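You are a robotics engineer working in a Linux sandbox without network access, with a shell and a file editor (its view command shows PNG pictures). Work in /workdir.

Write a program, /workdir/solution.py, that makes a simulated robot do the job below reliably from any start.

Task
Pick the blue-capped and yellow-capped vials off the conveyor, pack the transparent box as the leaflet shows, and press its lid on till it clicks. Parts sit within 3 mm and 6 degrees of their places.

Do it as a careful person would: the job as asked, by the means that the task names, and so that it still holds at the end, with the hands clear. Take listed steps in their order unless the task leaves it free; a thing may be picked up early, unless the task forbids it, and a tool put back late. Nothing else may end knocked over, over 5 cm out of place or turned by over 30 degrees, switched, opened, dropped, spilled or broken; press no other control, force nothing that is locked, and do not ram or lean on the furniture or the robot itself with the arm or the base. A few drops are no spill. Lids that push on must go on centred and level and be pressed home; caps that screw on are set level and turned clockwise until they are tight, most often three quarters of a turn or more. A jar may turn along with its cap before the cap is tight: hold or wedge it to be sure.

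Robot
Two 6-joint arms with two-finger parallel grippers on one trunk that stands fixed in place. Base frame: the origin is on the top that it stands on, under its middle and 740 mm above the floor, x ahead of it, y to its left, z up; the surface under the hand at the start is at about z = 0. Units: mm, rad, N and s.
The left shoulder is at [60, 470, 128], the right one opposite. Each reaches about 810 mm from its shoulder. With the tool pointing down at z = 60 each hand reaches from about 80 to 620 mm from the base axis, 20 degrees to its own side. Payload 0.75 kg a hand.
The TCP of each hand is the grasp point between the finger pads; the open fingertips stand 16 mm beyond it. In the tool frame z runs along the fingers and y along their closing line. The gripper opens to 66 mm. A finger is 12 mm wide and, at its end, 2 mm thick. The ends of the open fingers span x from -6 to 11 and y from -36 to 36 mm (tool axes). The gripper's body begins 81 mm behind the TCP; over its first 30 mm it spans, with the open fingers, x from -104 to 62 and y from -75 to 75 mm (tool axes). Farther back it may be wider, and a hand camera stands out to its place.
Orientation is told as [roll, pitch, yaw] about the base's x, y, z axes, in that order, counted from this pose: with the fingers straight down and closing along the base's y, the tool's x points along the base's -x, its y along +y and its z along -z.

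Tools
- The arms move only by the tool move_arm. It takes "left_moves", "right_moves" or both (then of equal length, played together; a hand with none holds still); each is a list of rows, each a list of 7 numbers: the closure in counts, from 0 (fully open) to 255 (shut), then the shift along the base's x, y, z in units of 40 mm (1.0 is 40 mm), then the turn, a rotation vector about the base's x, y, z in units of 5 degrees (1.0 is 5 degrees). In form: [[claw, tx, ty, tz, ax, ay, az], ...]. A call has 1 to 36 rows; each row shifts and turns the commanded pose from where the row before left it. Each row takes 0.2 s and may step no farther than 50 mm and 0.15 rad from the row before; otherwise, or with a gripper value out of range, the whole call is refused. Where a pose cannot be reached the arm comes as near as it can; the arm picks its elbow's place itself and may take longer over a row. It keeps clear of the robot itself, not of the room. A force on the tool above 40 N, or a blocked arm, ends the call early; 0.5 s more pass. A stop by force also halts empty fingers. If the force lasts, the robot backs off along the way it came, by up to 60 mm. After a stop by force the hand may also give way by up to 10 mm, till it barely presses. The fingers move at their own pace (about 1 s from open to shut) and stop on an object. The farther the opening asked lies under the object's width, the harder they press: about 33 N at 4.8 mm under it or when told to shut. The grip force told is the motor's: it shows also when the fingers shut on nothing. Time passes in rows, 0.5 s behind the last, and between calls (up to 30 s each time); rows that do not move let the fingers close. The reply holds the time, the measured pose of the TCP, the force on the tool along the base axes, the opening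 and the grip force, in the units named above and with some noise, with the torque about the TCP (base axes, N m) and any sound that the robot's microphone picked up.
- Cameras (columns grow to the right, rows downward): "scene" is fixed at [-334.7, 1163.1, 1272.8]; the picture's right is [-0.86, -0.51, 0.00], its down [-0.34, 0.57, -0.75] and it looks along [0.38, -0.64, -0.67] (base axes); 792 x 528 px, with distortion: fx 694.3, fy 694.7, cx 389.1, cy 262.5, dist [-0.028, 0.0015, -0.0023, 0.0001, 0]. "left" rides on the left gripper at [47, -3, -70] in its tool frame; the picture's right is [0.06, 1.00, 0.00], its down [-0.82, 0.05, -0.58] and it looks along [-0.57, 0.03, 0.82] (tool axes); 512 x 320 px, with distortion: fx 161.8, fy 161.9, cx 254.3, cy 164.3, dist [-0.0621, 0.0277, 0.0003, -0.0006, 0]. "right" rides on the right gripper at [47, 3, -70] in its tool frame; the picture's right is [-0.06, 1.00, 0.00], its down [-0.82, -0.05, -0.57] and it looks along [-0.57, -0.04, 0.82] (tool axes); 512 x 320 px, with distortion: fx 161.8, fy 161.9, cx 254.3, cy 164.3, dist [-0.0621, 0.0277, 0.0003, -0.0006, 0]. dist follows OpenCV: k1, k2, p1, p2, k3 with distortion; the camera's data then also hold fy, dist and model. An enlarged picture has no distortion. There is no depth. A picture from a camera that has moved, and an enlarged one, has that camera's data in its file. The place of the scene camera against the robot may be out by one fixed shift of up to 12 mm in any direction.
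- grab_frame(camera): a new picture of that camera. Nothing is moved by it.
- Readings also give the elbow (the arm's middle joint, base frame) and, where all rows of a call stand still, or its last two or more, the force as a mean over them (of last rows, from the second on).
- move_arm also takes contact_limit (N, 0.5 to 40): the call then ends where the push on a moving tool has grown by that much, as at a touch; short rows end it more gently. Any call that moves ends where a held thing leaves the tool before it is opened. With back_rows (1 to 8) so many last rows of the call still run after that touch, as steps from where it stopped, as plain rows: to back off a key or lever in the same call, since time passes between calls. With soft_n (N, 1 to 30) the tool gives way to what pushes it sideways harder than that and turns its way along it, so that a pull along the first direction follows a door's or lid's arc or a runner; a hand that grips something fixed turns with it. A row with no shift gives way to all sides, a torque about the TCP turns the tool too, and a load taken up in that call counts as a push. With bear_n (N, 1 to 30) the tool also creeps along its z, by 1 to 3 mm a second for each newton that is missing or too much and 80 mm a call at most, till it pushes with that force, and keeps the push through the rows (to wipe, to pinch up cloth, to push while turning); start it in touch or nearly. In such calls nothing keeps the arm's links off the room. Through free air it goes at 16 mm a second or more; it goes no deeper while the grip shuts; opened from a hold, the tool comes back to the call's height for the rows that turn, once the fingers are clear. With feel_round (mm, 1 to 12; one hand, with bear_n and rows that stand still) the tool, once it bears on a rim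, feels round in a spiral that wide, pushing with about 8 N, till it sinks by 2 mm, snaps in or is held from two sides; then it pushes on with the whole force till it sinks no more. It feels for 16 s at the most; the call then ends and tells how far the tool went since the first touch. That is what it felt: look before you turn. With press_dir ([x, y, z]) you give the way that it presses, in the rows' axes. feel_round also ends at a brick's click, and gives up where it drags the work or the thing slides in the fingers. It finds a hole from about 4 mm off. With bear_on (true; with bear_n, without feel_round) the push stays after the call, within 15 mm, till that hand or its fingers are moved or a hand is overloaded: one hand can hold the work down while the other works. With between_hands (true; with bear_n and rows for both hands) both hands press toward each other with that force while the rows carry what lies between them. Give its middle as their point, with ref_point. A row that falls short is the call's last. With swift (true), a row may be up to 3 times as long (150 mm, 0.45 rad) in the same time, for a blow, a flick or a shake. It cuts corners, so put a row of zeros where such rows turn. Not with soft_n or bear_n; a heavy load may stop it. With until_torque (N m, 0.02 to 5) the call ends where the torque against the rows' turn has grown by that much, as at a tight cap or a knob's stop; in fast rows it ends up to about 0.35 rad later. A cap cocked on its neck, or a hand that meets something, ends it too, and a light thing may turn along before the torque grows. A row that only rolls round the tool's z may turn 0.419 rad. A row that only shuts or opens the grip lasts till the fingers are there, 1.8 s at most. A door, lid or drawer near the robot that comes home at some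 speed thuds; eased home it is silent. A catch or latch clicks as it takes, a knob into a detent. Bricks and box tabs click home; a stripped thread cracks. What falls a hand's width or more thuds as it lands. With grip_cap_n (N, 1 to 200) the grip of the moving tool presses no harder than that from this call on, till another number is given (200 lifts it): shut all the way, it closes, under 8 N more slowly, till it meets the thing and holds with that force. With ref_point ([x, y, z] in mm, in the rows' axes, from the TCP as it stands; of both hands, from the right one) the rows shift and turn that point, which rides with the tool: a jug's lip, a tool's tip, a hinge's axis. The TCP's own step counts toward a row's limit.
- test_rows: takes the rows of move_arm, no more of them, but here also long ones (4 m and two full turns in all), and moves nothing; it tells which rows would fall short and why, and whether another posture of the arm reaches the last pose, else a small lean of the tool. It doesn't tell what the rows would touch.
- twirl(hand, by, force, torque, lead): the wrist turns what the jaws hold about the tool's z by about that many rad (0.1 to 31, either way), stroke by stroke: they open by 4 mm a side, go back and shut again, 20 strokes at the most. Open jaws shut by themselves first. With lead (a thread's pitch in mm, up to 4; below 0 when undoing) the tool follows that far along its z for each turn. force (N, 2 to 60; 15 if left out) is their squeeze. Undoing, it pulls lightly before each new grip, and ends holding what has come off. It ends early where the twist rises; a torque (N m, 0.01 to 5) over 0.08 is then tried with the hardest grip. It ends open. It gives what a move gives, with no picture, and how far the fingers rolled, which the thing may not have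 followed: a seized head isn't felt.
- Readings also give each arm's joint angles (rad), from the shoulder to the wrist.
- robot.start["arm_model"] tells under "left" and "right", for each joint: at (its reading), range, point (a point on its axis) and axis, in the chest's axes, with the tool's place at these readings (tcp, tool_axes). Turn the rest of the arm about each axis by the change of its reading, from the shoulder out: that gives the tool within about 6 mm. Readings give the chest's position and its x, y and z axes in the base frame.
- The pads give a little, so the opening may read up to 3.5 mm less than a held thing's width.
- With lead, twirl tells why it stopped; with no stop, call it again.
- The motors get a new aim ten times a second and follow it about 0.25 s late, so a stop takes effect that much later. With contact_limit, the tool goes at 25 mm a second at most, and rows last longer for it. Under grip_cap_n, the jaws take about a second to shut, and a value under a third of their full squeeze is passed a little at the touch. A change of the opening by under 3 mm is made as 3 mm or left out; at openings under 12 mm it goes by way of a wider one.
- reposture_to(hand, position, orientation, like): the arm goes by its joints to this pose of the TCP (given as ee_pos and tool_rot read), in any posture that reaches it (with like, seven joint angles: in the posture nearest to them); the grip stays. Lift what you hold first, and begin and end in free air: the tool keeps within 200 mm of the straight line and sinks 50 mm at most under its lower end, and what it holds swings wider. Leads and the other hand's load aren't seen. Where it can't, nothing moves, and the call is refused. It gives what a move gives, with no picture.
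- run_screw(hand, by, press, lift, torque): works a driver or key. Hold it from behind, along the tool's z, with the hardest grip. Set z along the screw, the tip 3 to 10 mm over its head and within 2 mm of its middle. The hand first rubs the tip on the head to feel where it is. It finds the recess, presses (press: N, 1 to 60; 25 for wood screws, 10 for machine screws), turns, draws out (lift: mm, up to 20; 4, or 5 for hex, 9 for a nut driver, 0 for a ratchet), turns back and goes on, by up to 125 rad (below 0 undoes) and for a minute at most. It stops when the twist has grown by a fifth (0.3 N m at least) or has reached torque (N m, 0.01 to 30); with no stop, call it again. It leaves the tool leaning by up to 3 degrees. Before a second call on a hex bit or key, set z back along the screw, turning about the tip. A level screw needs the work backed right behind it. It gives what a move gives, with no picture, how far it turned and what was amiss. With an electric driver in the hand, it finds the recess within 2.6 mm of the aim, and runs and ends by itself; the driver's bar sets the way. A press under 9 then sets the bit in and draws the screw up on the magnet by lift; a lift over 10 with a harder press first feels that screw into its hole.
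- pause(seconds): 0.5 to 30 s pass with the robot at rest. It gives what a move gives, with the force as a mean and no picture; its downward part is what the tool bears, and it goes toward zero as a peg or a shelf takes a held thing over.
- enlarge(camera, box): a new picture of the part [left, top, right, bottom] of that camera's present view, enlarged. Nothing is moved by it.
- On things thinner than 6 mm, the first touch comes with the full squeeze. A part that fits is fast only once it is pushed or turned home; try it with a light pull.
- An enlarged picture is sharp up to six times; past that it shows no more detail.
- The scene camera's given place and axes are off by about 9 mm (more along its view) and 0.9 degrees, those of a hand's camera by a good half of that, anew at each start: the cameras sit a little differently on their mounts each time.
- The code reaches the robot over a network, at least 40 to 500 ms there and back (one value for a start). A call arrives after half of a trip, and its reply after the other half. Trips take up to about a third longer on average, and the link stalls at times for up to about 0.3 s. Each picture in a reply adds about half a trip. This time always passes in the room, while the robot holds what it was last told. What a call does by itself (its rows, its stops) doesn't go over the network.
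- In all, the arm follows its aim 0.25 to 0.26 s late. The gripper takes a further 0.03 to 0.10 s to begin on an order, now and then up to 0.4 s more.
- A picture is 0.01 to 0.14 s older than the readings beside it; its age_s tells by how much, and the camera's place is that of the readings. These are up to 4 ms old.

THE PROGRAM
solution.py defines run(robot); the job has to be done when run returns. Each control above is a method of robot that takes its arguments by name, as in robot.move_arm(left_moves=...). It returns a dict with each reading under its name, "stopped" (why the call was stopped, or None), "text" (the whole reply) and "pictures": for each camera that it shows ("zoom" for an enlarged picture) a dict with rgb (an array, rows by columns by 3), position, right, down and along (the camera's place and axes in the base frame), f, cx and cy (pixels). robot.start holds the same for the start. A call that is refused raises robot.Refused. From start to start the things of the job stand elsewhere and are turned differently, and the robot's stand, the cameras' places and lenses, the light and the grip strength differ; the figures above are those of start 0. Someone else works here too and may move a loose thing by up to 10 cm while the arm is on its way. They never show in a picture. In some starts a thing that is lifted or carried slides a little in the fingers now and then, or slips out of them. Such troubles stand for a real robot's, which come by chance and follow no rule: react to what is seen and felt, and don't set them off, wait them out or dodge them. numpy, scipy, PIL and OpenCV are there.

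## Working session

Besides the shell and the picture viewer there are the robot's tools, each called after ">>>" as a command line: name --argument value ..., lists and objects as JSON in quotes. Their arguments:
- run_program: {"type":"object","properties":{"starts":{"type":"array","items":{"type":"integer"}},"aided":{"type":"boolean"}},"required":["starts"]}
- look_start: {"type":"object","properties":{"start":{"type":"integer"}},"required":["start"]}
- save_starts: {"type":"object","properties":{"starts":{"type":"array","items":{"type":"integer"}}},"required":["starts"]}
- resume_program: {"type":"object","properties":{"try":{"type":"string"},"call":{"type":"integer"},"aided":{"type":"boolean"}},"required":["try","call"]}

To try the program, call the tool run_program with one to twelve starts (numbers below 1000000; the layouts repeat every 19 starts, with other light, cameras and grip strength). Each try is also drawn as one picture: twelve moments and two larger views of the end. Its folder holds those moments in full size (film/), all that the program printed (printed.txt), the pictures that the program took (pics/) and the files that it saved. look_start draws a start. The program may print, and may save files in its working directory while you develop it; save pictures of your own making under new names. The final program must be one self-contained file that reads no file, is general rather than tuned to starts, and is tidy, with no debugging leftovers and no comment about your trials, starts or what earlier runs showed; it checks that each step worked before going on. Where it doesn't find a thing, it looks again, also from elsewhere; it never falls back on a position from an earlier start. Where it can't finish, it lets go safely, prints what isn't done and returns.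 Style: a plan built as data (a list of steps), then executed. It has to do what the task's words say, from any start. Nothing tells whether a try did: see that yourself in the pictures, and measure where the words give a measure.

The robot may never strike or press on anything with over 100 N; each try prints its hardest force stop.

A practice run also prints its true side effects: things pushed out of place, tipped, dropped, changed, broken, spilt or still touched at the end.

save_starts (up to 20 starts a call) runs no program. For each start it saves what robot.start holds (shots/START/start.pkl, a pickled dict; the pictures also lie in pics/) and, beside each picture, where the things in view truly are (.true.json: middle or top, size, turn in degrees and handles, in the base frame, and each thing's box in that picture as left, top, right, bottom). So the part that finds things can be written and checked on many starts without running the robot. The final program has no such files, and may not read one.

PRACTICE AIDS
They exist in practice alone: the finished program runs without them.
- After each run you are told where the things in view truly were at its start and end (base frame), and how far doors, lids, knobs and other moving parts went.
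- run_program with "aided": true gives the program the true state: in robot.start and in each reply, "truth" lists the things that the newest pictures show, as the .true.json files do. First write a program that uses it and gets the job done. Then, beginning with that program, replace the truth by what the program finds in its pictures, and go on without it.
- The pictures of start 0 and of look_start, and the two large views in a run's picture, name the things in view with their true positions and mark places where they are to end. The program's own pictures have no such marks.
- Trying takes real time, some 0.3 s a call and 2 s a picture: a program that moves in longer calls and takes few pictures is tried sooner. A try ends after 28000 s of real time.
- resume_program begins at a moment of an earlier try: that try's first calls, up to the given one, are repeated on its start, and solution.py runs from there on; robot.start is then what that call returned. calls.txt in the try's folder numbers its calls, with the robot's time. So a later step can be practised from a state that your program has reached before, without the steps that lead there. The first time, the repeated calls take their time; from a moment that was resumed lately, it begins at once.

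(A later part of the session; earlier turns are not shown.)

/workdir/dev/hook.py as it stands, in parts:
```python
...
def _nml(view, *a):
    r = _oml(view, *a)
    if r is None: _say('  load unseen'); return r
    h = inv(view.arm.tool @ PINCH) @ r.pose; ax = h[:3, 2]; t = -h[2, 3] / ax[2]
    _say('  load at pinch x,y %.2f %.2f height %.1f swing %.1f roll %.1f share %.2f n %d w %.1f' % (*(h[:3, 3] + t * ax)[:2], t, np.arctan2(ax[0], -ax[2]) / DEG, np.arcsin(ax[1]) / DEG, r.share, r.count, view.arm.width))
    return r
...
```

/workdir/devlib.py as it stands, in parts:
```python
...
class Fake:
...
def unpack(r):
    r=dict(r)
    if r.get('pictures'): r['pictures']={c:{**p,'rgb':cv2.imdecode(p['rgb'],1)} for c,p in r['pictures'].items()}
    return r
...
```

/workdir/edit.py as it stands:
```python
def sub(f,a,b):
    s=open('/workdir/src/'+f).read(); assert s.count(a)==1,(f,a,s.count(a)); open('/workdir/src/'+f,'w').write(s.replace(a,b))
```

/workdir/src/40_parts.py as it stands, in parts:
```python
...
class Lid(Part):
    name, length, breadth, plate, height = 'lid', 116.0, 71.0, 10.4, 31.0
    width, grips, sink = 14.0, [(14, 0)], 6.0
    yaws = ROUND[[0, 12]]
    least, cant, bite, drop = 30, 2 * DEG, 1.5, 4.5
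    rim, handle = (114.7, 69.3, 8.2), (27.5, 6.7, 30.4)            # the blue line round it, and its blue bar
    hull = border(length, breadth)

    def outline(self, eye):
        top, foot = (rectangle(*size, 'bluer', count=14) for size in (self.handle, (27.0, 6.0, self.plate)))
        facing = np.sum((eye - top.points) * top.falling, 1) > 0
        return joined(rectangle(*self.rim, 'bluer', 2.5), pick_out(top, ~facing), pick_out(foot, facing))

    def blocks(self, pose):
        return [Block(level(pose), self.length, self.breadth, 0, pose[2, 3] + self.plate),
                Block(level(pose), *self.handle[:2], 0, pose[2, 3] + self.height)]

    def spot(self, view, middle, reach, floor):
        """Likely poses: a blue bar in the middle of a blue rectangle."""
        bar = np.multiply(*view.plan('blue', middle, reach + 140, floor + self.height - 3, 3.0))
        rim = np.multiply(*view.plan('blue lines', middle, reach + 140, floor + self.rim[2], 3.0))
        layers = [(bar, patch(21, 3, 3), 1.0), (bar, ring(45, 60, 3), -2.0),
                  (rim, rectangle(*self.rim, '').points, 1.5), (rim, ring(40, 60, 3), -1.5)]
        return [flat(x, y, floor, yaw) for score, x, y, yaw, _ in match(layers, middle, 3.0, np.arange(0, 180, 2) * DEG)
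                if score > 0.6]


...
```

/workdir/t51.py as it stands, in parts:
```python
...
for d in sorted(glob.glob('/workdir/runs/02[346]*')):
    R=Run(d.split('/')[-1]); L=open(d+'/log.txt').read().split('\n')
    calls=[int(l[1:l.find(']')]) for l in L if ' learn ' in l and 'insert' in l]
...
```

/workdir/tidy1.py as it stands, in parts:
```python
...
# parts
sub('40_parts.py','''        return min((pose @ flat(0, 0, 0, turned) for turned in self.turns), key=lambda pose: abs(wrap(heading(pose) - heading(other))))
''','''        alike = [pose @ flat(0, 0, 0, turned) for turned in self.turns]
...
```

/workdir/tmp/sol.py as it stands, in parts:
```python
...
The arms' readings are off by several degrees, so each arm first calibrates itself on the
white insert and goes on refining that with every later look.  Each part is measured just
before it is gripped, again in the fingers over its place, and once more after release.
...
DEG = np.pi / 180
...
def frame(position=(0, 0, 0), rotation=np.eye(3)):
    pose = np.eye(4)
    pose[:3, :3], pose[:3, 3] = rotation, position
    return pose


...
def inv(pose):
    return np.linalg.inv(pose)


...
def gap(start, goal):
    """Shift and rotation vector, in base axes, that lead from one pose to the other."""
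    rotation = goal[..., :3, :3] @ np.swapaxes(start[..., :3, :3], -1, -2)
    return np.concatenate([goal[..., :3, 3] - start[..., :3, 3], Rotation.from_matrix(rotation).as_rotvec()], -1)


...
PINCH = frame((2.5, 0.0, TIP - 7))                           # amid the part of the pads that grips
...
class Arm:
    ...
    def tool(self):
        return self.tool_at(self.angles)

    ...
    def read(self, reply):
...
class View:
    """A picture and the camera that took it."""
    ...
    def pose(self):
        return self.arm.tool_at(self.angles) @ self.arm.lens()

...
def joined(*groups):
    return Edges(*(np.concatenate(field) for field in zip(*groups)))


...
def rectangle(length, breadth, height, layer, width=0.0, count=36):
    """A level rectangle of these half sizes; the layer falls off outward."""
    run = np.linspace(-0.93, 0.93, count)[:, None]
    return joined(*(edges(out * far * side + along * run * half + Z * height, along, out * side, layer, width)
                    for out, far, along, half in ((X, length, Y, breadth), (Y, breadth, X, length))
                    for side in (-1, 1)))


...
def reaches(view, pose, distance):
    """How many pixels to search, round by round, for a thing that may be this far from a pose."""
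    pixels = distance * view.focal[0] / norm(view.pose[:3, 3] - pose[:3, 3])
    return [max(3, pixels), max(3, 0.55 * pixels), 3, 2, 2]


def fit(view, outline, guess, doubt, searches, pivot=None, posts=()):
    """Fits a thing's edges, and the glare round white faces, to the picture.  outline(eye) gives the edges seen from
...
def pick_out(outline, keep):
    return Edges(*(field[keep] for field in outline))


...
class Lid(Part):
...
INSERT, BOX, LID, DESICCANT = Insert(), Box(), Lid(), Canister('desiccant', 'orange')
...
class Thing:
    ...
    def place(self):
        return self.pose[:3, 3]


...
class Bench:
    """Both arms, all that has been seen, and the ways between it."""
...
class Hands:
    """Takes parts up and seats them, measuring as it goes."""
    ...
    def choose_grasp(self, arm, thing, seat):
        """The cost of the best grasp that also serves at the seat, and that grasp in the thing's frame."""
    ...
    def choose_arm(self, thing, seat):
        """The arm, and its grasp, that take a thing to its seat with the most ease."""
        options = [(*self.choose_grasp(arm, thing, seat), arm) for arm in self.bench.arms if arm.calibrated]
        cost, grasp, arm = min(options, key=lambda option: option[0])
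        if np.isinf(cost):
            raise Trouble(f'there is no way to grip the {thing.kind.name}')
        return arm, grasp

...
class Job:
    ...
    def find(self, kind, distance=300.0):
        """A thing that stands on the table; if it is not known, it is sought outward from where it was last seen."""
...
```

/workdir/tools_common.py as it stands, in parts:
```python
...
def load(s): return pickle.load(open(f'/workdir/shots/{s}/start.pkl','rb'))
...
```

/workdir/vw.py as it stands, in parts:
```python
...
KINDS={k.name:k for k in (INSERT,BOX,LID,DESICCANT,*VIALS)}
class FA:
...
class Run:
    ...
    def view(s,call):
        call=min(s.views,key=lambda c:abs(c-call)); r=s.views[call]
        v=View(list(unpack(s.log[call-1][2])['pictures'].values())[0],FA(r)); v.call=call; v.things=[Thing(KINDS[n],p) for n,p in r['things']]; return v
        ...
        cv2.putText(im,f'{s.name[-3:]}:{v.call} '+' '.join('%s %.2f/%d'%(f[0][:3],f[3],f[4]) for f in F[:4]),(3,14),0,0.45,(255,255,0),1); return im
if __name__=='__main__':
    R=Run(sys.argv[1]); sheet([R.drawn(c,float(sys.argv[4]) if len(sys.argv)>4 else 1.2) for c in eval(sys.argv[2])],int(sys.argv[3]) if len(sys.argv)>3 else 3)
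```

View /workdir/tmp/v.png

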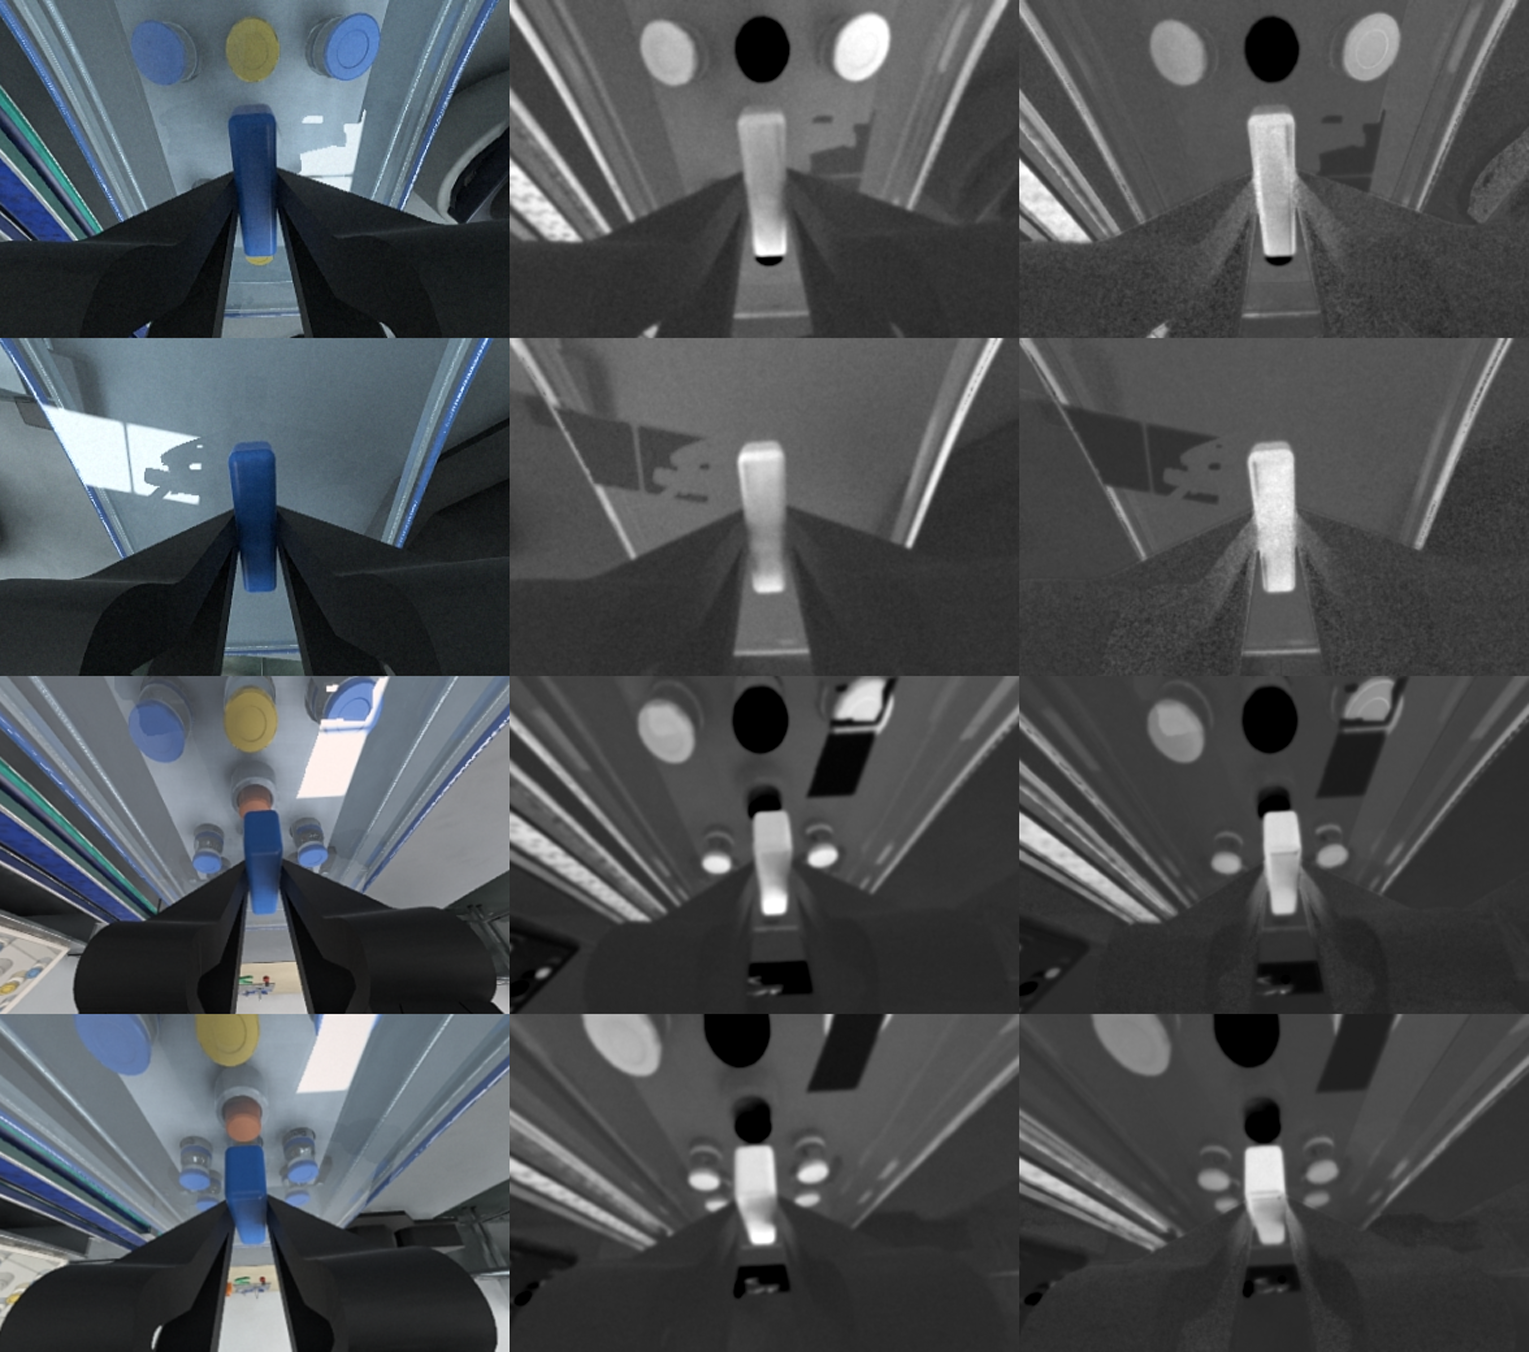

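```bash
cd /workdir && cat > t53.py <<'E'
# collect lid views
from vw import *
out=[]
for d in sorted(glob.glob('/workdir/runs/02[2346]*')):
    try: R=Run(d.split('/')[-1])
    except Exception as e: continue
    L=open(d+'/log.txt').read().split('\n'); on=False; pre=None; views=[]
    for l in L:
        if not l: continue
        c=int(l[1:l.find(']')])
        if ' grasp ' in l:
            if views: out.append((d[-12:],pre,views)); 
            on=' lid ' in l; views=[]
        elif on and 'measured' in l and 'None' not in l:
            pre=R.view(c); pre.lid=[t for t in pre.things if t.kind is LID][0].pose
        elif on and ('load at' in l or 'load unseen' in l): views.append(R.view(c))
    if views: out.append((d[-12:],pre,views))
for _,p,vs in out:
    for v in [p]+vs: v.rgb=v.rgb.astype(np.uint8); v.__dict__['arm']=types.SimpleNamespace(**v.arm.__dict__)
pickle.dump(out,open('tmp/lids.pkl','wb')); print(len(out))
E
python t53.py; cat > t54.py <<'E'
from vw import *
D=pickle.load(open('tmp/lids.pkl','rb'))
for _,p,vs in D:
    for v in [p]+vs:
        v.rgb=v.rgb.astype(np.float32); a=FA.__new__(FA); a.__dict__.update(v.arm.__dict__); v.arm=a
def at_pinch(v,P):
    h=inv(v.arm.tool@PINCH)@P; ax=h[:3,2]; t=-h[2,3]/ax[2]
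    return np.r_[(h[:3,3]+t*ax)[:2],t,np.arctan2(ax[0],-ax[2])/DEG,np.arcsin(ax[1])/DEG,np.arcsin(h[1,0])/DEG]
def evaluate(show=True):
    rows=[]
    for name,p,vs in D:
        lean=np.arccos(-p.arm.tool[2,2])/DEG
        f=fit(p,LID.outline,p.lid,LID.doubt,reaches(p,p.lid,7),p.lid); 
        first=vs[0].arm.load.pose.copy(); res=[]
        for v in vs[:3]:
            keep=v.arm.load.pose; v.arm.load.pose=first
            g=fit(v,LID.outline,v.arm.tool@first,(3,1.5,3,1.5,4,4),reaches(v,v.arm.tool@first,4),v.arm.tool@PINCH)
            g0=fit(v,LID.outline,v.arm.tool@first,(0.6,0.6,0.6,0.4,1,1),[3,2,2],v.arm.tool@PINCH)
            res.append(np.r_[at_pinch(v,g.pose)-at_pinch(v,v.arm.tool@first),g.share,g0.share,g.count]); v.arm.load.pose=keep
        res=np.array(res); rows.append((lean,f.share,*(gap(p.lid,f.pose)/np.repeat([1,DEG],3))[2:5],*res.mean(0),*np.ptp(res[:,:6],axis=0)))
        if show: print(name,'%3.0f'%lean,'pre %.2f'%f.share,(gap(p.lid,f.pose)/np.repeat([1,DEG],3))[:5].round(1),'| held',res.mean(0).round(2),'spread',np.ptp(res[:,:6],axis=0).round(1))
    rows=np.array(rows)
    for lo,hi in ((-1,3),(3,8),(8,13),(13,22),(22,50)):
        m=rows[(rows[:,0]>lo)&(rows[:,0]<=hi)]
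        if len(m): print(lo,hi,len(m),'pre',m[:,1].mean().round(2),'rms',np.sqrt((m[:,2:5]**2).mean(0)),'held mean',m[:,5:11].mean(0),'sd',m[:,5:11].std(0),'share',m[:,11:14].mean(0),'min',m[:,12].min().round(2),'spread',m[:,14:].mean(0))
if __name__=='__main__': evaluate()
E
python t54.py
```

```text
34
023_start112  35 pre 0.99 [-0.1 -1.1 -0.  -0.3 -0.3] | held [-0.38  0.43  0.31 -0.   -0.02  0.11  0.85  0.84 39.  ] spread [0.5 0.3 0.4 0.2 0.3 0.4]
023_start114  24 pre 0.98 [-0.3 -0.1 -0.2 -0.2  0.2] | held [-0.16 -0.01  0.12 -0.03 -0.25  0.22  0.9   0.88 41.33] spread [0.  0.1 0.2 0.3 0.1 0.1]
023_start115  15 pre 0.99 [-1.4  0.2  0.3 -0.2  0.2] | held [-0.52 -0.04  0.05 -0.03  0.24 -0.16  0.96  0.93 44.  ] spread [0.1 0.1 0.2 0.1 0.1 0.1]
023_start116   0 pre 0.97 [-0.9  1.4 -0.3  0.   0.3] | held [ 0.18 -0.05 -0.46 -0.17  0.2   0.17  0.83  0.83 41.  ] spread [0.3 0.3 0.1 0.1 0.1 0. ]
023_start118   5 pre 0.99 [-1.8 -0.4  0.8 -0.2 -0. ] | held [-0.11  0.02  0.06 -0.14  0.12 -0.19  0.96  0.94 46.  ] spread [0.2 0.2 0.1 0.3 0.1 0.3]
023_start119   5 pre 1.00 [-0.7  1.6 -0.3 -0.3 -0.2] | held [-0.5   0.3  -0.35 -0.05  0.27 -0.02  0.99  0.99 49.  ] spread [0.1 0.1 0.1 0.  0.  0.3]
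023_start120   0 pre 1.00 [-0.  -0.   0.5 -0.2  0. ] | held [-0.29  0.44 -0.07 -0.03  0.17 -0.07  0.95  0.95 41.  ] spread [0.2 0.1 0.2 0.2 0.1 0.2]
023_start121   0 pre 0.89 [ 0.5 -0.   0.2 -0.1  0. ] | held [ 0.02  0.13 -0.08 -0.06  0.04 -0.07  0.91  0.91 43.33] spread [0.3 0.2 0.1 0.3 0.1 0.3]
023_start122  10 pre 0.97 [ 0.5 -0.9 -0.1 -0.2 -0.3] | held [-0.72  0.23 -0.5  -0.17  0.22 -0.22  0.98  0.96 45.67] spread [0.1 0.2 0.  0.2 0.2 0.5]
023_start123  25 pre 0.98 [ 0.3 -1.3  0.  -0.4 -0.2] | held [-0.73  0.15  0.2  -0.16 -0.    0.14  0.93  0.92 35.33] spread [0.3 0.1 0.3 0.4 0.1 0.2]
024_start124   0 pre 0.95 [ 0.3 -1.   0.2 -0.2  0.1] | held [ 0.29 -0.04 -0.43 -0.11  0.06 -0.14  0.92  0.94 44.67] spread [0.1 0.3 0.3 0.4 0.1 0.2]
024_start125  15 pre 0.99 [-0.3 -0.8  0.  -0.3 -0.4] | held [-0.24  0.18 -0.18 -0.12  0.29 -0.03  0.91  0.9  41.  ] spread [0.3 0.1 0.1 0.1 0.1 0.1]
024_start126  25 pre 0.97 [-0.7 -0.6  0.4 -0.1  0.3] | held [-0.07  0.4   0.03  0.12  0.08  0.02  0.98  0.97 39.  ] spread [0.  0.1 0.2 0.2 0.1 0.2]
024_start127  25 pre 0.92 [ 0.8 -0.1  0.3  0.  -0.4] | held [ 1.32  0.44  0.29  0.39  0.04  0.45  0.63  0.39 22.67] spread [3.7 0.2 2.6 1.8 1.  0.8]
024_start128  10 pre 0.99 [ 0.  -0.5  0.4 -0.4 -0.2] | held [-0.63  0.18 -0.12 -0.11  0.11 -0.25  0.98  0.97 51.  ] spread [0.1 0.1 0.  0.  0.1 0.2]
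024_start129  35 pre 0.98 [-0.2 -0.3  0.8 -0.3  0. ] | held [ 0.04  0.31 -0.17  0.33 -0.18 -0.03  0.89  0.87 41.67] spread [0.9 0.2 0.9 0.3 0.3 0.3]
024_start130  25 pre 0.94 [ 0.3 -0.8 -0.4 -0.2 -0.2] | held [-0.04  0.14  0.1   0.23  0.16 -0.02  0.87  0.86 38.67] spread [0.4 0.  0.1 0.3 0.2 0.2]
024_start131  35 pre 0.99 [-0.  -1.1 -0.1 -0.3 -0.3] | held [-0.05  0.41 -0.37  0.03 -0.03  0.27  0.85  0.85 40.67] spread [0.4 0.1 0.2 0.1 0.1 0.2]
024_start132   5 pre 1.00 [-0.4  1.7  0.6  0.1  0. ] | held [-0.6   0.15 -0.09 -0.07  0.06  0.28  0.95  0.94 43.67] spread [0.4 0.1 0.3 0.2 0.3 0.3]
024_start134  15 pre 0.99 [-1.1  0.   0.1 -0.2  0.1] | held [-1.14 -0.17 -0.24  0.13  0.16 -0.15  0.98  0.95 48.33] spread [0.  0.1 0.1 0.1 0.2 0.1]
024_start136   5 pre 0.90 [-0.2  1.7  0.1 -0.1  0.1] | held [-0.26  0.16  0.32 -0.18  0.1  -0.64  0.98  0.97 48.  ] spread [0.3 0.1 0.2 0.2 0.1 0.3]
024_start155   5 pre 0.91 [-0.4  1.2  0.8 -0.2 -0.1] | held [ 0.12  0.15  0.5  -0.3   0.26 -0.27  0.96  0.93 43.33] spread [0.1 0.  0.2 0.1 0.1 0.1]
026_start200   0 pre 0.78 [ 2.1 -0.3  0.3 -0.3  0.6] | held [-1.18  0.07 -0.03 -0.8   0.08 -0.37  0.73  0.74 33.33] spread [0.2 0.1 0.1 0.  0.  0.3]
026_start200   0 pre 0.74 [-1.8 -0.5  0.  -0.  -0.7] | held [ 0.29  0.08 -0.66 -0.4   0.04  0.39  0.82  0.78 39.67] spread [2.7 0.1 0.6 0.6 0.1 0.2]
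026_start201  15 pre 0.99 [ 0.7 -0.5 -0.3 -0.3 -0.4] | held [-0.18 -0.07 -0.23 -0.08  0.26  0.1   0.93  0.91 42.67] spread [0.3 0.3 0.1 0.2 0.5 0.3]
026_start202  25 pre 0.98 [-0.3  0.2 -0.2 -0.1  0.4] | held [ 0.06  0.1   0.   -0.15 -0.04  0.07  0.93  0.93 41.67] spread [0.2 0.  0.2 0.1 0.2 0. ]
026_start203  26 pre 0.99 [ 0.3 -0.1 -0.4 -0.2 -0.4] | held [ 0.54 -0.01 -0.5  -0.15  0.18 -0.24  0.97  1.   52.33] spread [0.  0.2 0.2 0.1 0.3 0.3]
026_start204  10 pre 1.00 [-0.1 -0.7 -0.  -0.4 -0.2] | held [-0.91 -0.15 -0.45 -0.16  0.14 -0.31  0.97  0.96 49.33] spread [0.  0.1 0.1 0.1 0.1 0.3]
026_start205  35 pre 0.94 [-1.  -0.5  0.5 -0.2 -0. ] | held [ 0.13  0.03  0.12  0.17  0.05  0.12  0.93  0.9  36.33] spread [0.3 0.1 0.5 0.4 0.1 0.6]
026_start206  25 pre 0.89 [ 0.3 -0.9 -0.2 -0.2 -0. ] | held [-0.18  0.11  0.47  0.   -0.05  0.12  0.97  0.96 46.67] spread [0.5 0.3 0.3 0.4 0.3 0.4]
026_start207  35 pre 0.89 [ 0.3 -0.9  0.2 -0.2 -0.4] | held [-0.47  0.27  0.05  0.32  0.09  0.04  0.86  0.89 35.67] spread [0.7 0.1 0.6 0.7 0.2 0.2]
026_start209  25 pre 0.97 [-0.8 -0.3 -0.4 -0.2  0.1] | held [-1.32 -0.02  2.64 -0.05  0.22 -0.04  0.93  0.64 48.67] spread [0.  0.1 4.1 0.2 0.5 0. ]
026_start210  15 pre 0.98 [-1.2  0.   0.3 -0.3  0.1] | held [-0.79  0.1  -0.35  0.04  0.09 -0.26  0.97  0.95 51.33] spread [0.1 0.1 0.1 0.1 0.1 0. ]
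026_start211   0 pre 0.99 [-0.3  2.2  0.2  0.1  0.3] | held [-0.39  0.1   0.24 -0.34  0.11  0.25  0.97  0.93 49.  ] spread [0.9 0.1 0.5 0.5 0.2 0.2]
-1 3 7 pre 0.9 rms [0.27 0.17 0.36] held mean [-0.15  0.1  -0.21 -0.27  0.1   0.02] sd [0.49 0.15 0.29 0.25 0.06 0.24] share [ 0.88  0.87 41.71] min 0.74 spread [0.67 0.17 0.26 0.32 0.11 0.21]
3 8 5 pre 0.96 rms [0.59 0.16 0.1 ] held mean [-0.27  0.16  0.09 -0.15  0.16 -0.17] sd [0.26 0.09 0.3  0.09 0.09 0.3 ] share [ 0.97  0.95 46.  ] min 0.93 spread [0.24 0.09 0.2  0.17 0.1  0.25]
8 13 3 pre 0.98 rms [0.26 0.34 0.23] held mean [-0.76  0.09 -0.36 -0.15  0.16 -0.26] sd [0.12 0.17 0.17 0.03 0.05 0.04] share [ 0.98  0.96 48.67] min 0.96 spread [0.06 0.15 0.05 0.11 0.13 0.36]
13 22 5 pre 0.99 rms [0.22 0.28 0.3 ] held mean [-0.57 -0.   -0.19 -0.01  0.21 -0.1 ] sd [0.36 0.13 0.13 0.09 0.07 0.12] share [ 0.95  0.93 45.47] min 0.9 spread [0.15 0.13 0.12 0.12 0.23 0.11]
22 50 14 pre 0.96 rms [0.36 0.23 0.26] held mean [-0.09  0.2   0.24  0.07  0.02  0.09] sd [0.58 0.17 0.71 0.18 0.13 0.16] share [ 0.89  0.85 39.98] min 0.39 spread [0.58 0.14 0.78 0.39 0.27 0.28]
```

```bash
cd /workdir && cat > t55.py <<'E'
from t54 import *
import t54
om=View.make_layer
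def ml(self,name):
    if name=='blueness':
        r,g,b=cv2.split(cv2.GaussianBlur(self.rgb,(0,0),0.6)); return 100*(b-r)/((r+g+b)/3+30)
    return om(self,name)
View.make_layer=ml
def variant(layer,k,both=False,dense=36,rimlayer='bluer',width=2.5):
    def outline(self,eye):
        top,foot=(rectangle(*size,layer,count=14) for size in (self.handle,(27.0,6.0,self.plate)))
        out=np.sum((eye-top.points)*top.falling,1); up=eye[2]-self.handle[2]
        rim=rectangle(*self.rim,rimlayer,width); 
        ends=rectangle(*self.rim,rimlayer,width,count=dense); isend=lambda o:np.abs(o.falling[:,0])>.5
        return joined(pick_out(rim,~isend(rim)),pick_out(ends,isend(ends)),pick_out(top,out<=k*up),pick_out(foot,out>(0 if both else k*up)))
    Lid.outline=outline; print('---',layer,k,both,dense,rimlayer,width); evaluate(False)
t54.D[:]=[d for d in t54.D if d[0][-3:] not in ('127','209')]
variant('bluer',0); variant('blueness',0); variant('bluer',0.35); variant('blueness',0.35); variant('blueness',0.35,dense=120); variant('blueness',0.35,dense=120,width=3.5);variant('bluer',0,dense=120)
E
python t55.py | cut -c1-230
```

```text
--- bluer 0 False 36 bluer 2.5
-1 3 7 pre 0.9 rms [0.27 0.17 0.36] held mean [-0.15  0.1  -0.21 -0.27  0.1   0.02] sd [0.49 0.15 0.29 0.25 0.06 0.24] share [ 0.88  0.87 41.71] min 0.74 spread [0.67 0.17 0.26 0.32 0.11 0.21]
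3 8 5 pre 0.96 rms [0.59 0.16 0.1 ] held mean [-0.27  0.16  0.09 -0.15  0.16 -0.17] sd [0.26 0.09 0.3  0.09 0.09 0.3 ] share [ 0.97  0.95 46.  ] min 0.93 spread [0.24 0.09 0.2  0.17 0.1  0.25]
8 13 3 pre 0.98 rms [0.26 0.34 0.23] held mean [-0.76  0.09 -0.36 -0.15  0.16 -0.26] sd [0.12 0.17 0.17 0.03 0.05 0.04] share [ 0.98  0.96 48.67] min 0.96 spread [0.06 0.15 0.05 0.11 0.13 0.36]
13 22 5 pre 0.99 rms [0.22 0.28 0.3 ] held mean [-0.57 -0.   -0.19 -0.01  0.21 -0.1 ] sd [0.36 0.13 0.13 0.09 0.07 0.12] share [ 0.95  0.93 45.47] min 0.9 spread [0.15 0.13 0.12 0.12 0.23 0.11]
22 50 12 pre 0.96 rms [0.36 0.24 0.26] held mean [-0.11  0.19  0.03  0.06  0.    0.07] sd [0.31 0.16 0.26 0.17 0.12 0.13] share [ 0.91  0.91 40.69] min 0.84 spread [0.36 0.14 0.35 0.29 0.19 0.26]
--- blueness 0 False 36 bluer 2.5
-1 3 7 pre 0.91 rms [0.32 0.11 0.25] held mean [-0.17  0.   -0.07 -0.46  0.05  0.02] sd [0.32 0.17 0.19 0.31 0.06 0.3 ] share [ 0.88  0.84 42.1 ] min 0.59 spread [0.62 0.25 0.45 0.53 0.21 0.42]
3 8 5 pre 0.95 rms [0.56 0.15 0.09] held mean [-0.28  0.01  0.15 -0.24  0.07 -0.21] sd [0.22 0.13 0.3  0.12 0.09 0.3 ] share [ 0.92  0.91 44.13] min 0.88 spread [0.1  0.1  0.15 0.12 0.09 0.25]
8 13 3 pre 0.98 rms [0.26 0.35 0.2 ] held mean [-0.79  0.02 -0.32 -0.18  0.09 -0.24] sd [0.14 0.11 0.17 0.04 0.04 0.05] share [ 0.93  0.93 46.78] min 0.89 spread [0.14 0.13 0.1  0.12 0.13 0.35]
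13 22 5 pre 0.97 rms [0.19 0.24 0.35] held mean [-0.7  -0.15 -0.09 -0.1   0.11 -0.12] sd [0.37 0.15 0.11 0.05 0.09 0.15] share [ 0.91  0.91 43.27] min 0.87 spread [0.24 0.16 0.11 0.17 0.16 0.14]
22 50 12 pre 0.94 rms [0.35 0.23 0.28] held mean [-0.31  0.18  0.2  -0.06 -0.01  0.06] sd [0.3  0.22 0.24 0.18 0.12 0.11] share [ 0.9   0.88 39.81] min 0.81 spread [0.29 0.14 0.28 0.19 0.15 0.21]
--- bluer 0.35 False 36 bluer 2.5
-1 3 7 pre 0.91 rms [0.46 0.15 0.13] held mean [ 0.79  0.16 -0.47  0.11  0.07  0.02] sd [0.71 0.15 0.29 0.1  0.05 0.12] share [ 0.88  0.82 42.81] min 0.61 spread [0.22 0.16 0.26 0.35 0.11 0.13]
3 8 5 pre 0.91 rms [0.7  0.17 0.12] held mean [-0.06  0.18 -0.02 -0.03  0.15 -0.18] sd [0.33 0.09 0.33 0.2  0.08 0.25] share [ 0.92  0.91 43.73] min 0.79 spread [0.25 0.11 0.15 0.2  0.09 0.29]
8 13 3 pre 0.97 rms [0.27 0.34 0.24] held mean [-0.59  0.12 -0.46  0.03  0.15 -0.15] sd [0.29 0.19 0.27 0.23 0.04 0.18] share [ 0.94  0.91 46.78] min 0.8 spread [0.24 0.1  0.18 0.29 0.12 0.2 ]
13 22 5 pre 0.99 rms [0.22 0.28 0.3 ] held mean [-0.57 -0.   -0.19 -0.01  0.21 -0.1 ] sd [0.36 0.13 0.13 0.09 0.07 0.12] share [ 0.95  0.93 45.47] min 0.9 spread [0.15 0.13 0.12 0.12 0.23 0.11]
22 50 12 pre 0.97 rms [0.36 0.24 0.26] held mean [-0.11  0.19  0.03  0.06  0.    0.07] sd [0.31 0.16 0.26 0.17 0.12 0.13] share [ 0.91  0.91 40.69] min 0.84 spread [0.36 0.14 0.35 0.29 0.19 0.26]
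--- blueness 0.35 False 36 bluer 2.5
-1 3 7 pre 0.91 rms [0.54 0.08 0.18] held mean [ 0.85  0.08 -0.39 -0.    0.01  0.02] sd [0.71 0.17 0.3  0.12 0.05 0.13] share [ 0.85  0.78 41.62] min 0.56 spread [0.22 0.23 0.25 0.26 0.14 0.15]
3 8 5 pre 0.93 rms [0.71 0.13 0.14] held mean [-0.09  0.03  0.06 -0.14  0.05 -0.21] sd [0.35 0.14 0.31 0.18 0.08 0.28] share [ 0.87  0.87 41.53] min 0.75 spread [0.18 0.09 0.13 0.2  0.09 0.25]
8 13 3 pre 0.98 rms [0.26 0.35 0.16] held mean [-0.56  0.06 -0.46  0.04  0.08 -0.12] sd [0.42 0.14 0.32 0.29 0.05 0.21] share [ 0.89  0.9  44.22] min 0.8 spread [0.16 0.09 0.1  0.2  0.14 0.24]
13 22 5 pre 0.97 rms [0.19 0.24 0.35] held mean [-0.7  -0.15 -0.09 -0.1   0.11 -0.12] sd [0.37 0.15 0.11 0.05 0.09 0.15] share [ 0.91  0.91 43.27] min 0.87 spread [0.24 0.16 0.11 0.17 0.16 0.14]
22 50 12 pre 0.94 rms [0.35 0.23 0.28] held mean [-0.31  0.17  0.2  -0.06 -0.02  0.06] sd [0.3  0.21 0.24 0.18 0.12 0.11] share [ 0.89  0.88 39.72] min 0.81 spread [0.29 0.15 0.28 0.19 0.15 0.22]
--- blueness 0.35 False 120 bluer 2.5
-1 3 7 pre 0.9 rms [0.53 0.08 0.17] held mean [ 0.85  0.08 -0.33 -0.11  0.01  0.03] sd [0.72 0.17 0.3  0.11 0.05 0.13] share [ 0.87  0.79 47.14] min 0.62 spread [0.18 0.24 0.13 0.15 0.13 0.18]
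3 8 5 pre 0.94 rms [0.7  0.14 0.13] held mean [-0.05  0.04  0.02 -0.06  0.05 -0.13] sd [0.35 0.1  0.3  0.16 0.09 0.28] share [ 0.88  0.88 47.13] min 0.77 spread [0.24 0.15 0.22 0.31 0.07 0.37]
8 13 3 pre 0.98 rms [0.25 0.38 0.17] held mean [-0.55  0.03 -0.39 -0.11  0.09 -0.19] sd [0.44 0.12 0.27 0.12 0.04 0.12] share [ 0.9   0.89 50.78] min 0.76 spread [0.22 0.1  0.07 0.09 0.15 0.29]
13 22 5 pre 0.98 rms [0.2  0.25 0.36] held mean [-0.7  -0.15 -0.08 -0.13  0.11 -0.13] sd [0.37 0.16 0.12 0.07 0.09 0.14] share [ 0.92  0.92 50.2 ] min 0.89 spread [0.24 0.16 0.11 0.12 0.16 0.14]
22 50 12 pre 0.93 rms [0.34 0.26 0.3 ] held mean [-0.32  0.17  0.22 -0.1  -0.02  0.06] sd [0.29 0.21 0.22 0.21 0.12 0.13] share [ 0.85  0.84 44.08] min 0.68 spread [0.28 0.16 0.29 0.22 0.15 0.21]
--- blueness 0.35 False 120 bluer 3.5
-1 3 7 pre 0.9 rms [0.51 0.08 0.17] held mean [ 0.9   0.08 -0.42 -0.21 -0.03  0.05] sd [0.73 0.15 0.32 0.11 0.07 0.1 ] share [ 0.87  0.78 47.29] min 0.58 spread [0.18 0.21 0.14 0.16 0.16 0.26]
3 8 5 pre 0.94 rms [0.65 0.17 0.12] held mean [-0.02  0.02 -0.05 -0.15  0.03 -0.18] sd [0.37 0.1  0.28 0.18 0.09 0.29] share [ 0.88  0.88 46.8 ] min 0.78 spread [0.25 0.17 0.23 0.32 0.1  0.35]
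8 13 3 pre 0.98 rms [0.23 0.44 0.2 ] held mean [-0.5   0.   -0.47 -0.22  0.08 -0.26] sd [0.47 0.1  0.28 0.07 0.05 0.08] share [ 0.91  0.89 51.11] min 0.77 spread [0.21 0.08 0.09 0.06 0.18 0.23]
13 22 5 pre 0.98 rms [0.22 0.28 0.4 ] held mean [-0.67 -0.16 -0.14 -0.22  0.12 -0.2 ] sd [0.36 0.16 0.15 0.07 0.14 0.15] share [ 0.92  0.91 50.33] min 0.88 spread [0.29 0.12 0.21 0.11 0.17 0.21]
22 50 12 pre 0.93 rms [0.36 0.35 0.34] held mean [-0.22  0.09  0.1  -0.23 -0.07 -0.17] sd [0.32 0.17 0.28 0.22 0.17 0.24] share [ 0.85  0.82 43.92] min 0.63 spread [0.45 0.29 0.63 0.45 0.35 0.38]
--- bluer 0 False 120 bluer 2.5
-1 3 7 pre 0.89 rms [0.27 0.17 0.36] held mean [-0.17  0.1  -0.18 -0.32  0.1   0.02] sd [0.48 0.15 0.29 0.24 0.06 0.24] share [ 0.89  0.89 47.43] min 0.77 spread [0.69 0.17 0.21 0.24 0.1  0.24]
3 8 5 pre 0.97 rms [0.59 0.17 0.11] held mean [-0.26  0.16  0.06 -0.09  0.16 -0.14] sd [0.27 0.07 0.31 0.18 0.09 0.3 ] share [ 0.96  0.95 51.27] min 0.9 spread [0.29 0.13 0.32 0.36 0.11 0.34]
8 13 3 pre 0.99 rms [0.26 0.37 0.24] held mean [-0.77  0.08 -0.33 -0.19  0.16 -0.27] sd [0.11 0.17 0.17 0.02 0.05 0.04] share [ 0.97  0.95 54.78] min 0.93 spread [0.07 0.14 0.07 0.04 0.13 0.34]
13 22 5 pre 0.99 rms [0.22 0.29 0.31] held mean [-0.6  -0.02 -0.14 -0.1   0.21 -0.14] sd [0.36 0.13 0.13 0.08 0.07 0.12] share [ 0.96  0.94 52.2 ] min 0.92 spread [0.14 0.13 0.1  0.1  0.23 0.13]
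22 50 12 pre 0.94 rms [0.35 0.27 0.28] held mean [-0.14  0.19  0.09 -0.04 -0.    0.06] sd [0.29 0.16 0.26 0.21 0.12 0.13] share [ 0.87  0.86 45.22] min 0.7 spread [0.37 0.14 0.38 0.27 0.19 0.25]
```

```bash
cd /workdir && cat > t56.py <<'E'
from vw import *
for d in sorted(glob.glob('/workdir/runs/02[346]*')):
    R=Run(d.split('/')[-1]); cs=[c for c,r in R.views.items() if r['load'] and r['load'][0]=='lid']
    if not cs: continue
    v=R.views[max(c for c in R.views if c<min(cs))]; b=Bench(Fake(unpack(R.start)))
    b.things=[Thing(KINDS[n],p) for n,p in v['things']]; b.box=[t for t in b.things if t.kind is BOX][0]; lid=[t for t in b.things if t.kind is LID][0]
    H=Hands(b); out=''
    for a in b.arms: a.calibrated=True
    for lean in (0,15,20):
        LID.lean=lean*DEG; arm,g=H.choose_arm(lid,b.box.pose@frame(Z*56)); out+=' %s%3.0f c%.1f |'%(arm.side[0],np.arccos(-g[2,2])/DEG,H.choose_grasp(arm,lid,b.box.pose@frame(Z*56))[0])
    print(d[-3:],int(d[-3:])%19,lid.place.round(),out)
E
python t56.py
```

```text
112 17 [ 153. -262.    0.]  r 35 c9.7 | r 35 c6.0 | r 35 c5.2 |
114 0 [ 227. -259.    0.]  r 25 c4.0 | r 25 c1.6 | r 25 c1.3 |
115 1 [ 283. -316.    0.]  r 15 c1.8 | r 20 c0.6 | r 20 c0.5 |
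116 2 [ 247. -429.    0.]  r  0 c0.6 | r 10 c1.1 | r 10 c1.5 |
118 4 [ 266. -306.    0.]  r  5 c0.6 | r 10 c0.7 | r 15 c0.8 |
119 5 [ 262. -428.    0.]  r  5 c1.8 | r  5 c2.2 | r 10 c2.5 |
120 6 [ 102. -280.    0.]  r  0 c1.6 | r  5 c2.4 | r 10 c2.8 |
121 7 [ 205. -274.    0.]  r  0 c0.6 | r 10 c1.0 | r 15 c1.3 |
122 8 [ 107. -276.    0.]  r 10 c3.0 | r 10 c2.6 | r 15 c2.9 |
123 9 [ 164. -270.    0.]  r 25 c6.3 | r 25 c3.9 | r 25 c3.6 |
124 10 [  94. -272.    0.]  r  0 c1.1 | r  5 c1.8 | r 10 c2.2 |
125 11 [ 150. -255.    0.]  r 15 c3.6 | r 15 c2.6 | r 20 c2.6 |
126 12 [ 203. -254.    0.]  r 25 c5.2 | r 25 c2.9 | r 25 c2.5 |
127 13 [ 113. -289.    0.]  r 25 c9.5 | r 25 c7.2 | r 30 c6.8 |
128 14 [ 152. -255.    0.]  r 10 c1.0 | r 15 c0.4 | r 15 c0.5 |
129 15 [ 142. -196.    0.]  r 35 c9.1 | r 35 c5.4 | r 35 c4.6 |
130 16 [ 170. -247.    0.]  r 25 c7.2 | r 25 c4.8 | r 25 c4.5 |
131 17 [ 154. -262.    0.]  r 35 c9.8 | r 35 c6.1 | r 35 c5.3 |
132 18 [ 262. -342.    0.]  r  5 c1.5 | r 10 c1.8 | r 10 c2.1 |
134 1 [ 283. -316.    0.]  r 15 c1.7 | r 20 c0.6 | r 20 c0.5 |
136 3 [ 257. -493.    0.]  r  5 c1.7 | r  5 c2.1 | r 10 c2.4 |
155 3 [ 257. -493.    0.]  r  5 c1.7 | r  5 c2.1 | r 10 c2.4 |
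200 10 [  94. -272.    0.]  r  0 c1.1 | r  5 c1.8 | r 10 c2.2 |
201 11 [ 149. -255.    0.]  r 15 c3.6 | r 15 c2.6 | r 20 c2.6 |
202 12 [ 202. -254.    0.]  r 25 c5.2 | r 25 c2.9 | r 25 c2.5 |
203 13 [ 113. -289.    0.]  r 25 c9.5 | r 25 c7.2 | r 30 c6.8 |
204 14 [ 152. -255.    0.]  r 10 c0.9 | r 15 c0.4 | r 15 c0.5 |
205 15 [ 142. -196.    0.]  r 35 c9.0 | r 35 c5.4 | r 35 c4.6 |
206 16 [ 169. -247.    0.]  r 25 c7.2 | r 25 c4.8 | r 25 c4.5 |
207 17 [ 154. -262.    0.]  r 35 c9.8 | r 35 c6.1 | r 35 c5.3 |
209 0 [ 227. -259.    0.]  r 25 c3.9 | r 25 c1.6 | r 25 c1.3 |
210 1 [ 283. -315.    0.]  r 15 c1.8 | r 20 c0.6 | r 20 c0.5 |
211 2 [ 246. -430.    0.]  r  0 c0.6 | r 10 c1.1 | r 10 c1.5 |
```

```bash
cd /workdir && python - <<'E'
from edit import sub
sub('40_parts.py',"""    least, cant, bite, drop = 30, 2 * DEG, 1.5, 4.5
""","""    least, lean = 30, 20 * DEG
    cant, bite, drop = 2 * DEG, 1.5, 4.5
""")
E
for s in 203 202; do grep "STEP 17" -A45 runs/026_start$s/log.txt | grep -v "holder kept\|load at" | cut -c1-150 | sed -n '3,24p'; done; grep "STEP 16" -A50 runs/026_start210/log.txt | grep -v "load at" | cut -c1-150 | sed -n '2,34p'
```

```text
[456] grasp right lid [ 113.41 -289.18    0.  ] -> [267.34  77.15  56.  ] cost 9.5 lean 25 z 32.5
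[462]   measured [ 0.3  -0.05 -0.4  -0.18 -0.4  -0.16]
[464]     nudge miss [ 0.86 -1.77  0.11 -0.03 -0.15  0.01] z 23.0 F [-5.4 -5.2 -0.7]
[467]   drawn to [  93.7  -259.24   -0.4 ] 18 [-2.3 -6.7  1.3]
[469]   picked width 13.2 held [ 9.57 -0.14 21.35]
[474]     nudge miss [-0.03 -0.14 -0.76 -0.07  0.17  0.32] z 73.2 F [ 6.9 16.5 -1. ]
[476]     nudge miss [ 0.11 -1.07 -0.61  0.16  0.01 -0.12] z 68.4 F [ 8.3 15.1 -0.6]
[477]     nudge miss [-0.59 -1.27 -2.13  0.52 -0.23 -0.27] z 65.3 F [ 7.7 16.1 -0.4]
[478]     nudge miss [-0.38  0.28  6.93  0.58 -0.36  0.42] z 72.9 F [-5.3 -9.8 -4.1]
[479]     nudge miss [ 0.27  0.41  9.24  0.77 -0.11 -0.16] z 67.2 F [0.4 3.4 3.5]
[479]   sinks False off [ 0.27  0.41 10.24  0.77 -0.11 -0.16]
[484]     nudge miss [-0.43 -0.61  3.88  0.24 -0.22  0.11] z 77.8 F [ 0.  -1.8  1.7]
[486]     nudge miss [-0.41  0.83  1.05  0.15 -0.13  0.11] z 70.0 F [1.  1.3 3.5]
[487]     nudge miss [-0.65  0.08 -0.49  0.02 -0.02 -0.13] z 67.0 F [-0.7  0.9  2.7]
[488]     nudge miss [ 0.9   0.56  1.21  0.16 -0.03  0.05] z 59.2 F [1.3 3.9 3.7]
[489]   sinks True off [0.57 0.82 2.27 0.14 0.06 0.08]
[490]   sinks True off [0.56 0.86 2.13 0.1  0.08 0.09]
[491]   bear 12 [0.7, 0.0, 0.0] [2.6, 2.8, 15.4]
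[492]   bear 19 [1.0, -1.4, 0.1] [-0.5, -5.7, 21.9]
[492]    ## ['heard: snap']
[493]   bear 2 [0.5, -1.4, 0.1] [0.2, -0.6, 12.8]
[495] STEP 18 take the hands clear
[452] grasp right lid [ 202.43 -254.13    0.  ] -> [271.24  74.99  56.  ] cost 5.2 lean 25 z 32.5
[458]   measured [-0.3   0.22 -0.19 -0.09  0.39  0.08]
[461]   drawn to [ 202.13 -253.91   -0.19] 14 [-2.1  0.3 10.5]
[463]   picked width 13.3 held [ 9.31  0.12 19.74]
[467]     nudge miss [-0.08 -0.02  2.25 -0.23 -0.12  0.35] z 75.9 F [ 6.6 14.   0.7]
[469]     nudge miss [-0.83  0.02 -2.49  0.55 -0.05 -0.11] z 66.2 F [ 6.3 13.9  0. ]
[470]     nudge miss [ 0.67 -0.65 -0.31  0.37 -0.43  0.04] z 66.9 F [-0.7 -2.2 -4.9]
[471]     nudge miss [-0.4  -0.18 -0.71  0.65 -0.3   0.16] z 65.0 F [ 6.4 14.5  0. ]
[472]     nudge miss [ 0.09 -0.28  7.1   0.64 -0.31 -0.03] z 64.8 F [-1.3 -5.   1.2]
[472]   sinks False off [ 0.09 -0.28  8.1   0.64 -0.31 -0.03]
[477]     nudge miss [-0.85  0.31  8.24  0.61 -0.04 -0.09] z 81.9 F [-4.3 -9.  -2.5]
[479]     nudge miss [ 2.92  0.37  7.48  0.97 -0.75  0.07] z 76.2 F [0.8 2.4 3.4]
[480]     nudge miss [ 1.46 -0.26 -0.21  0.14  0.03 -0.2 ] z 67.0 F [-4.6 -9.3 -0.4]
[481]     nudge miss [ 0.54 -0.83 -0.92 -0.16  0.19 -0.2 ] z 64.8 F [ 0.4 -0.3  1.9]
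[482]     nudge miss [-0.64 -0.01  2.9   0.    0.3  -0.24] z 60.6 F [2.8 2.1 4.8]
[483]   sinks True off [-0.59 -0.09  4.11 -0.64  0.19 -0.13]
[484]     nudge miss [ 0.17  1.54  2.53 -0.01  0.09 -0.02] z 59.7 F [ 4.4  7.5 11.5]
[485]     nudge miss [ 0.54  1.65  1.78  0.18 -0.02  0.05] z 59.0 F [5.1 7.  4.4]
[486]   sinks True off [ 0.58  1.18  1.95 -0.22 -0.06  0.08]
[487]   bear 12 [-0.5, -0.9, -0.2] [4.4, 5.9, 15.2]
[488]   bear 19 [0.3, 0.6, -0.3] [1.1, -0.5, 20.5]
[488]    ## ['heard: snap']
[402] found desiccant [507.17  19.02   0.  ] 0
[402] grasp left desiccant [507.17  19.02   0.  ] -> [278.12  26.76  22.  ] cost 9.8 lean 35 z 42.6
[405]   measured [ 0.78  0.02  1.3   0.08 -0.1   0.  ]
[407]     nudge miss [ 1.08  0.66 -0.12  0.19 -0.08  0.05] z 34.9 F [-10.9  10.    1.3]
[412]   picked width 18.0 held [18.64  0.06 25.63]
[415]   holder [ 0.34 -2.14 -0.12 -0.07  0.07 -0.39]
[416]     nudge miss [-0.21  0.49 -0.1   0.    0.14  0.11] z 52.8 F [-0.3 -1.4  4.5]
[417]   holder kept
[418]     nudge miss [ 0.57  0.65 -1.39  0.08  0.08 -0.09] z 46.5 F [-0.5 -1.   4.4]
[419]     nudge miss [ 1.07  0.9  -1.61  0.22  0.03 -0.03] z 44.8 F [-1.4  1.6  3.5]
[420]     nudge miss [ 0.77  0.37 -0.33  0.18  0.02  0.03] z 44.5 F [ 2.4 -1.6  3.7]
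[421]     nudge miss [ 2.69 -2.8  10.12 -1.33 -0.85  0.1 ] z 43.0 F [ 1.8  1.2 14.6]
[421]   sinks False off [ 2.69 -2.8  21.12 -1.33 -0.85  0.1 ]
[425]   holder [ 0.71 -0.3  -0.14 -0.08  0.03 -0.04]
[426]     nudge miss [ 0.32  1.05  0.39 -0.14 -0.17  0.25] z 53.1 F [ 1.2 -0.5  4.8]
[427]   holder kept
[428]     nudge miss [-1.52 -0.2  -0.2   0.05  0.39 -0.13] z 47.5 F [ 0.1 -0.8  4.3]
[429]     nudge miss [-1.42 -0.13 -0.08  0.1   0.32 -0.13] z 46.2 F [0.8 0.2 5.1]
[430]     nudge miss [ 1.83  0.44 -0.21  0.02 -0.37  0.35] z 44.5 F [-0.3  0.5  3.5]
[431]     nudge miss [ 3.32 -2.72 11.06 -1.46 -0.81 -0.3 ] z 43.8 F [ 0.  -0.2 13.2]
[431]   sinks False off [ 3.32 -2.72 22.06 -1.46 -0.81 -0.3 ]
[435]   holder [-0.13 -0.15  0.08 -0.04  0.01 -0.02]
[436]     nudge miss [-0.14  0.31  0.17  0.14  0.15  0.2 ] z 53.0 F [ 1.1 -1.1  4.1]
[437]   holder [ 0.07 -0.22 -0.21 -0.06  0.02 -0.04]
[438]     nudge miss [ 0.1   0.16 -0.84  0.02  0.01  0.18] z 46.8 F [ 0.8 -1.6  4.6]
[439]     nudge miss [-0.15  0.5   0.81 -0.36 -0.36 -0.11] z 33.4 F [ 0.2 -0.5  4.5]
[440]   sinks True off [ 0.24  0.5  11.96 -0.39 -0.48 -0.1 ]
[441]     nudge miss [-0.58  1.18  2.64 -0.3  -0.38 -0.31] z 24.8 F [-2.8  6.3  9.8]
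[442]     nudge miss [-0.63  1.13  2.13 -0.34 -0.21 -0.29] z 24.2 F [-6.1 14.1  7.5]
[443]     nudge miss [-0.41  1.24  2.08 -0.26 -0.31 -0.41] z 24.2 F [-5.2 15.   5.4]
[444]     nudge miss [-0.45  1.25  1.91 -0.24 -0.33 -0.45] z 24.0 F [-5.2 13.4  5.8]
[445]   sinks True off [-0.11  0.89  2.71 -0.31 -0.39 -0.44]
[448]   measured [ 0.53 -0.02  0.6  -0.11 -0.11  0.  ]
```

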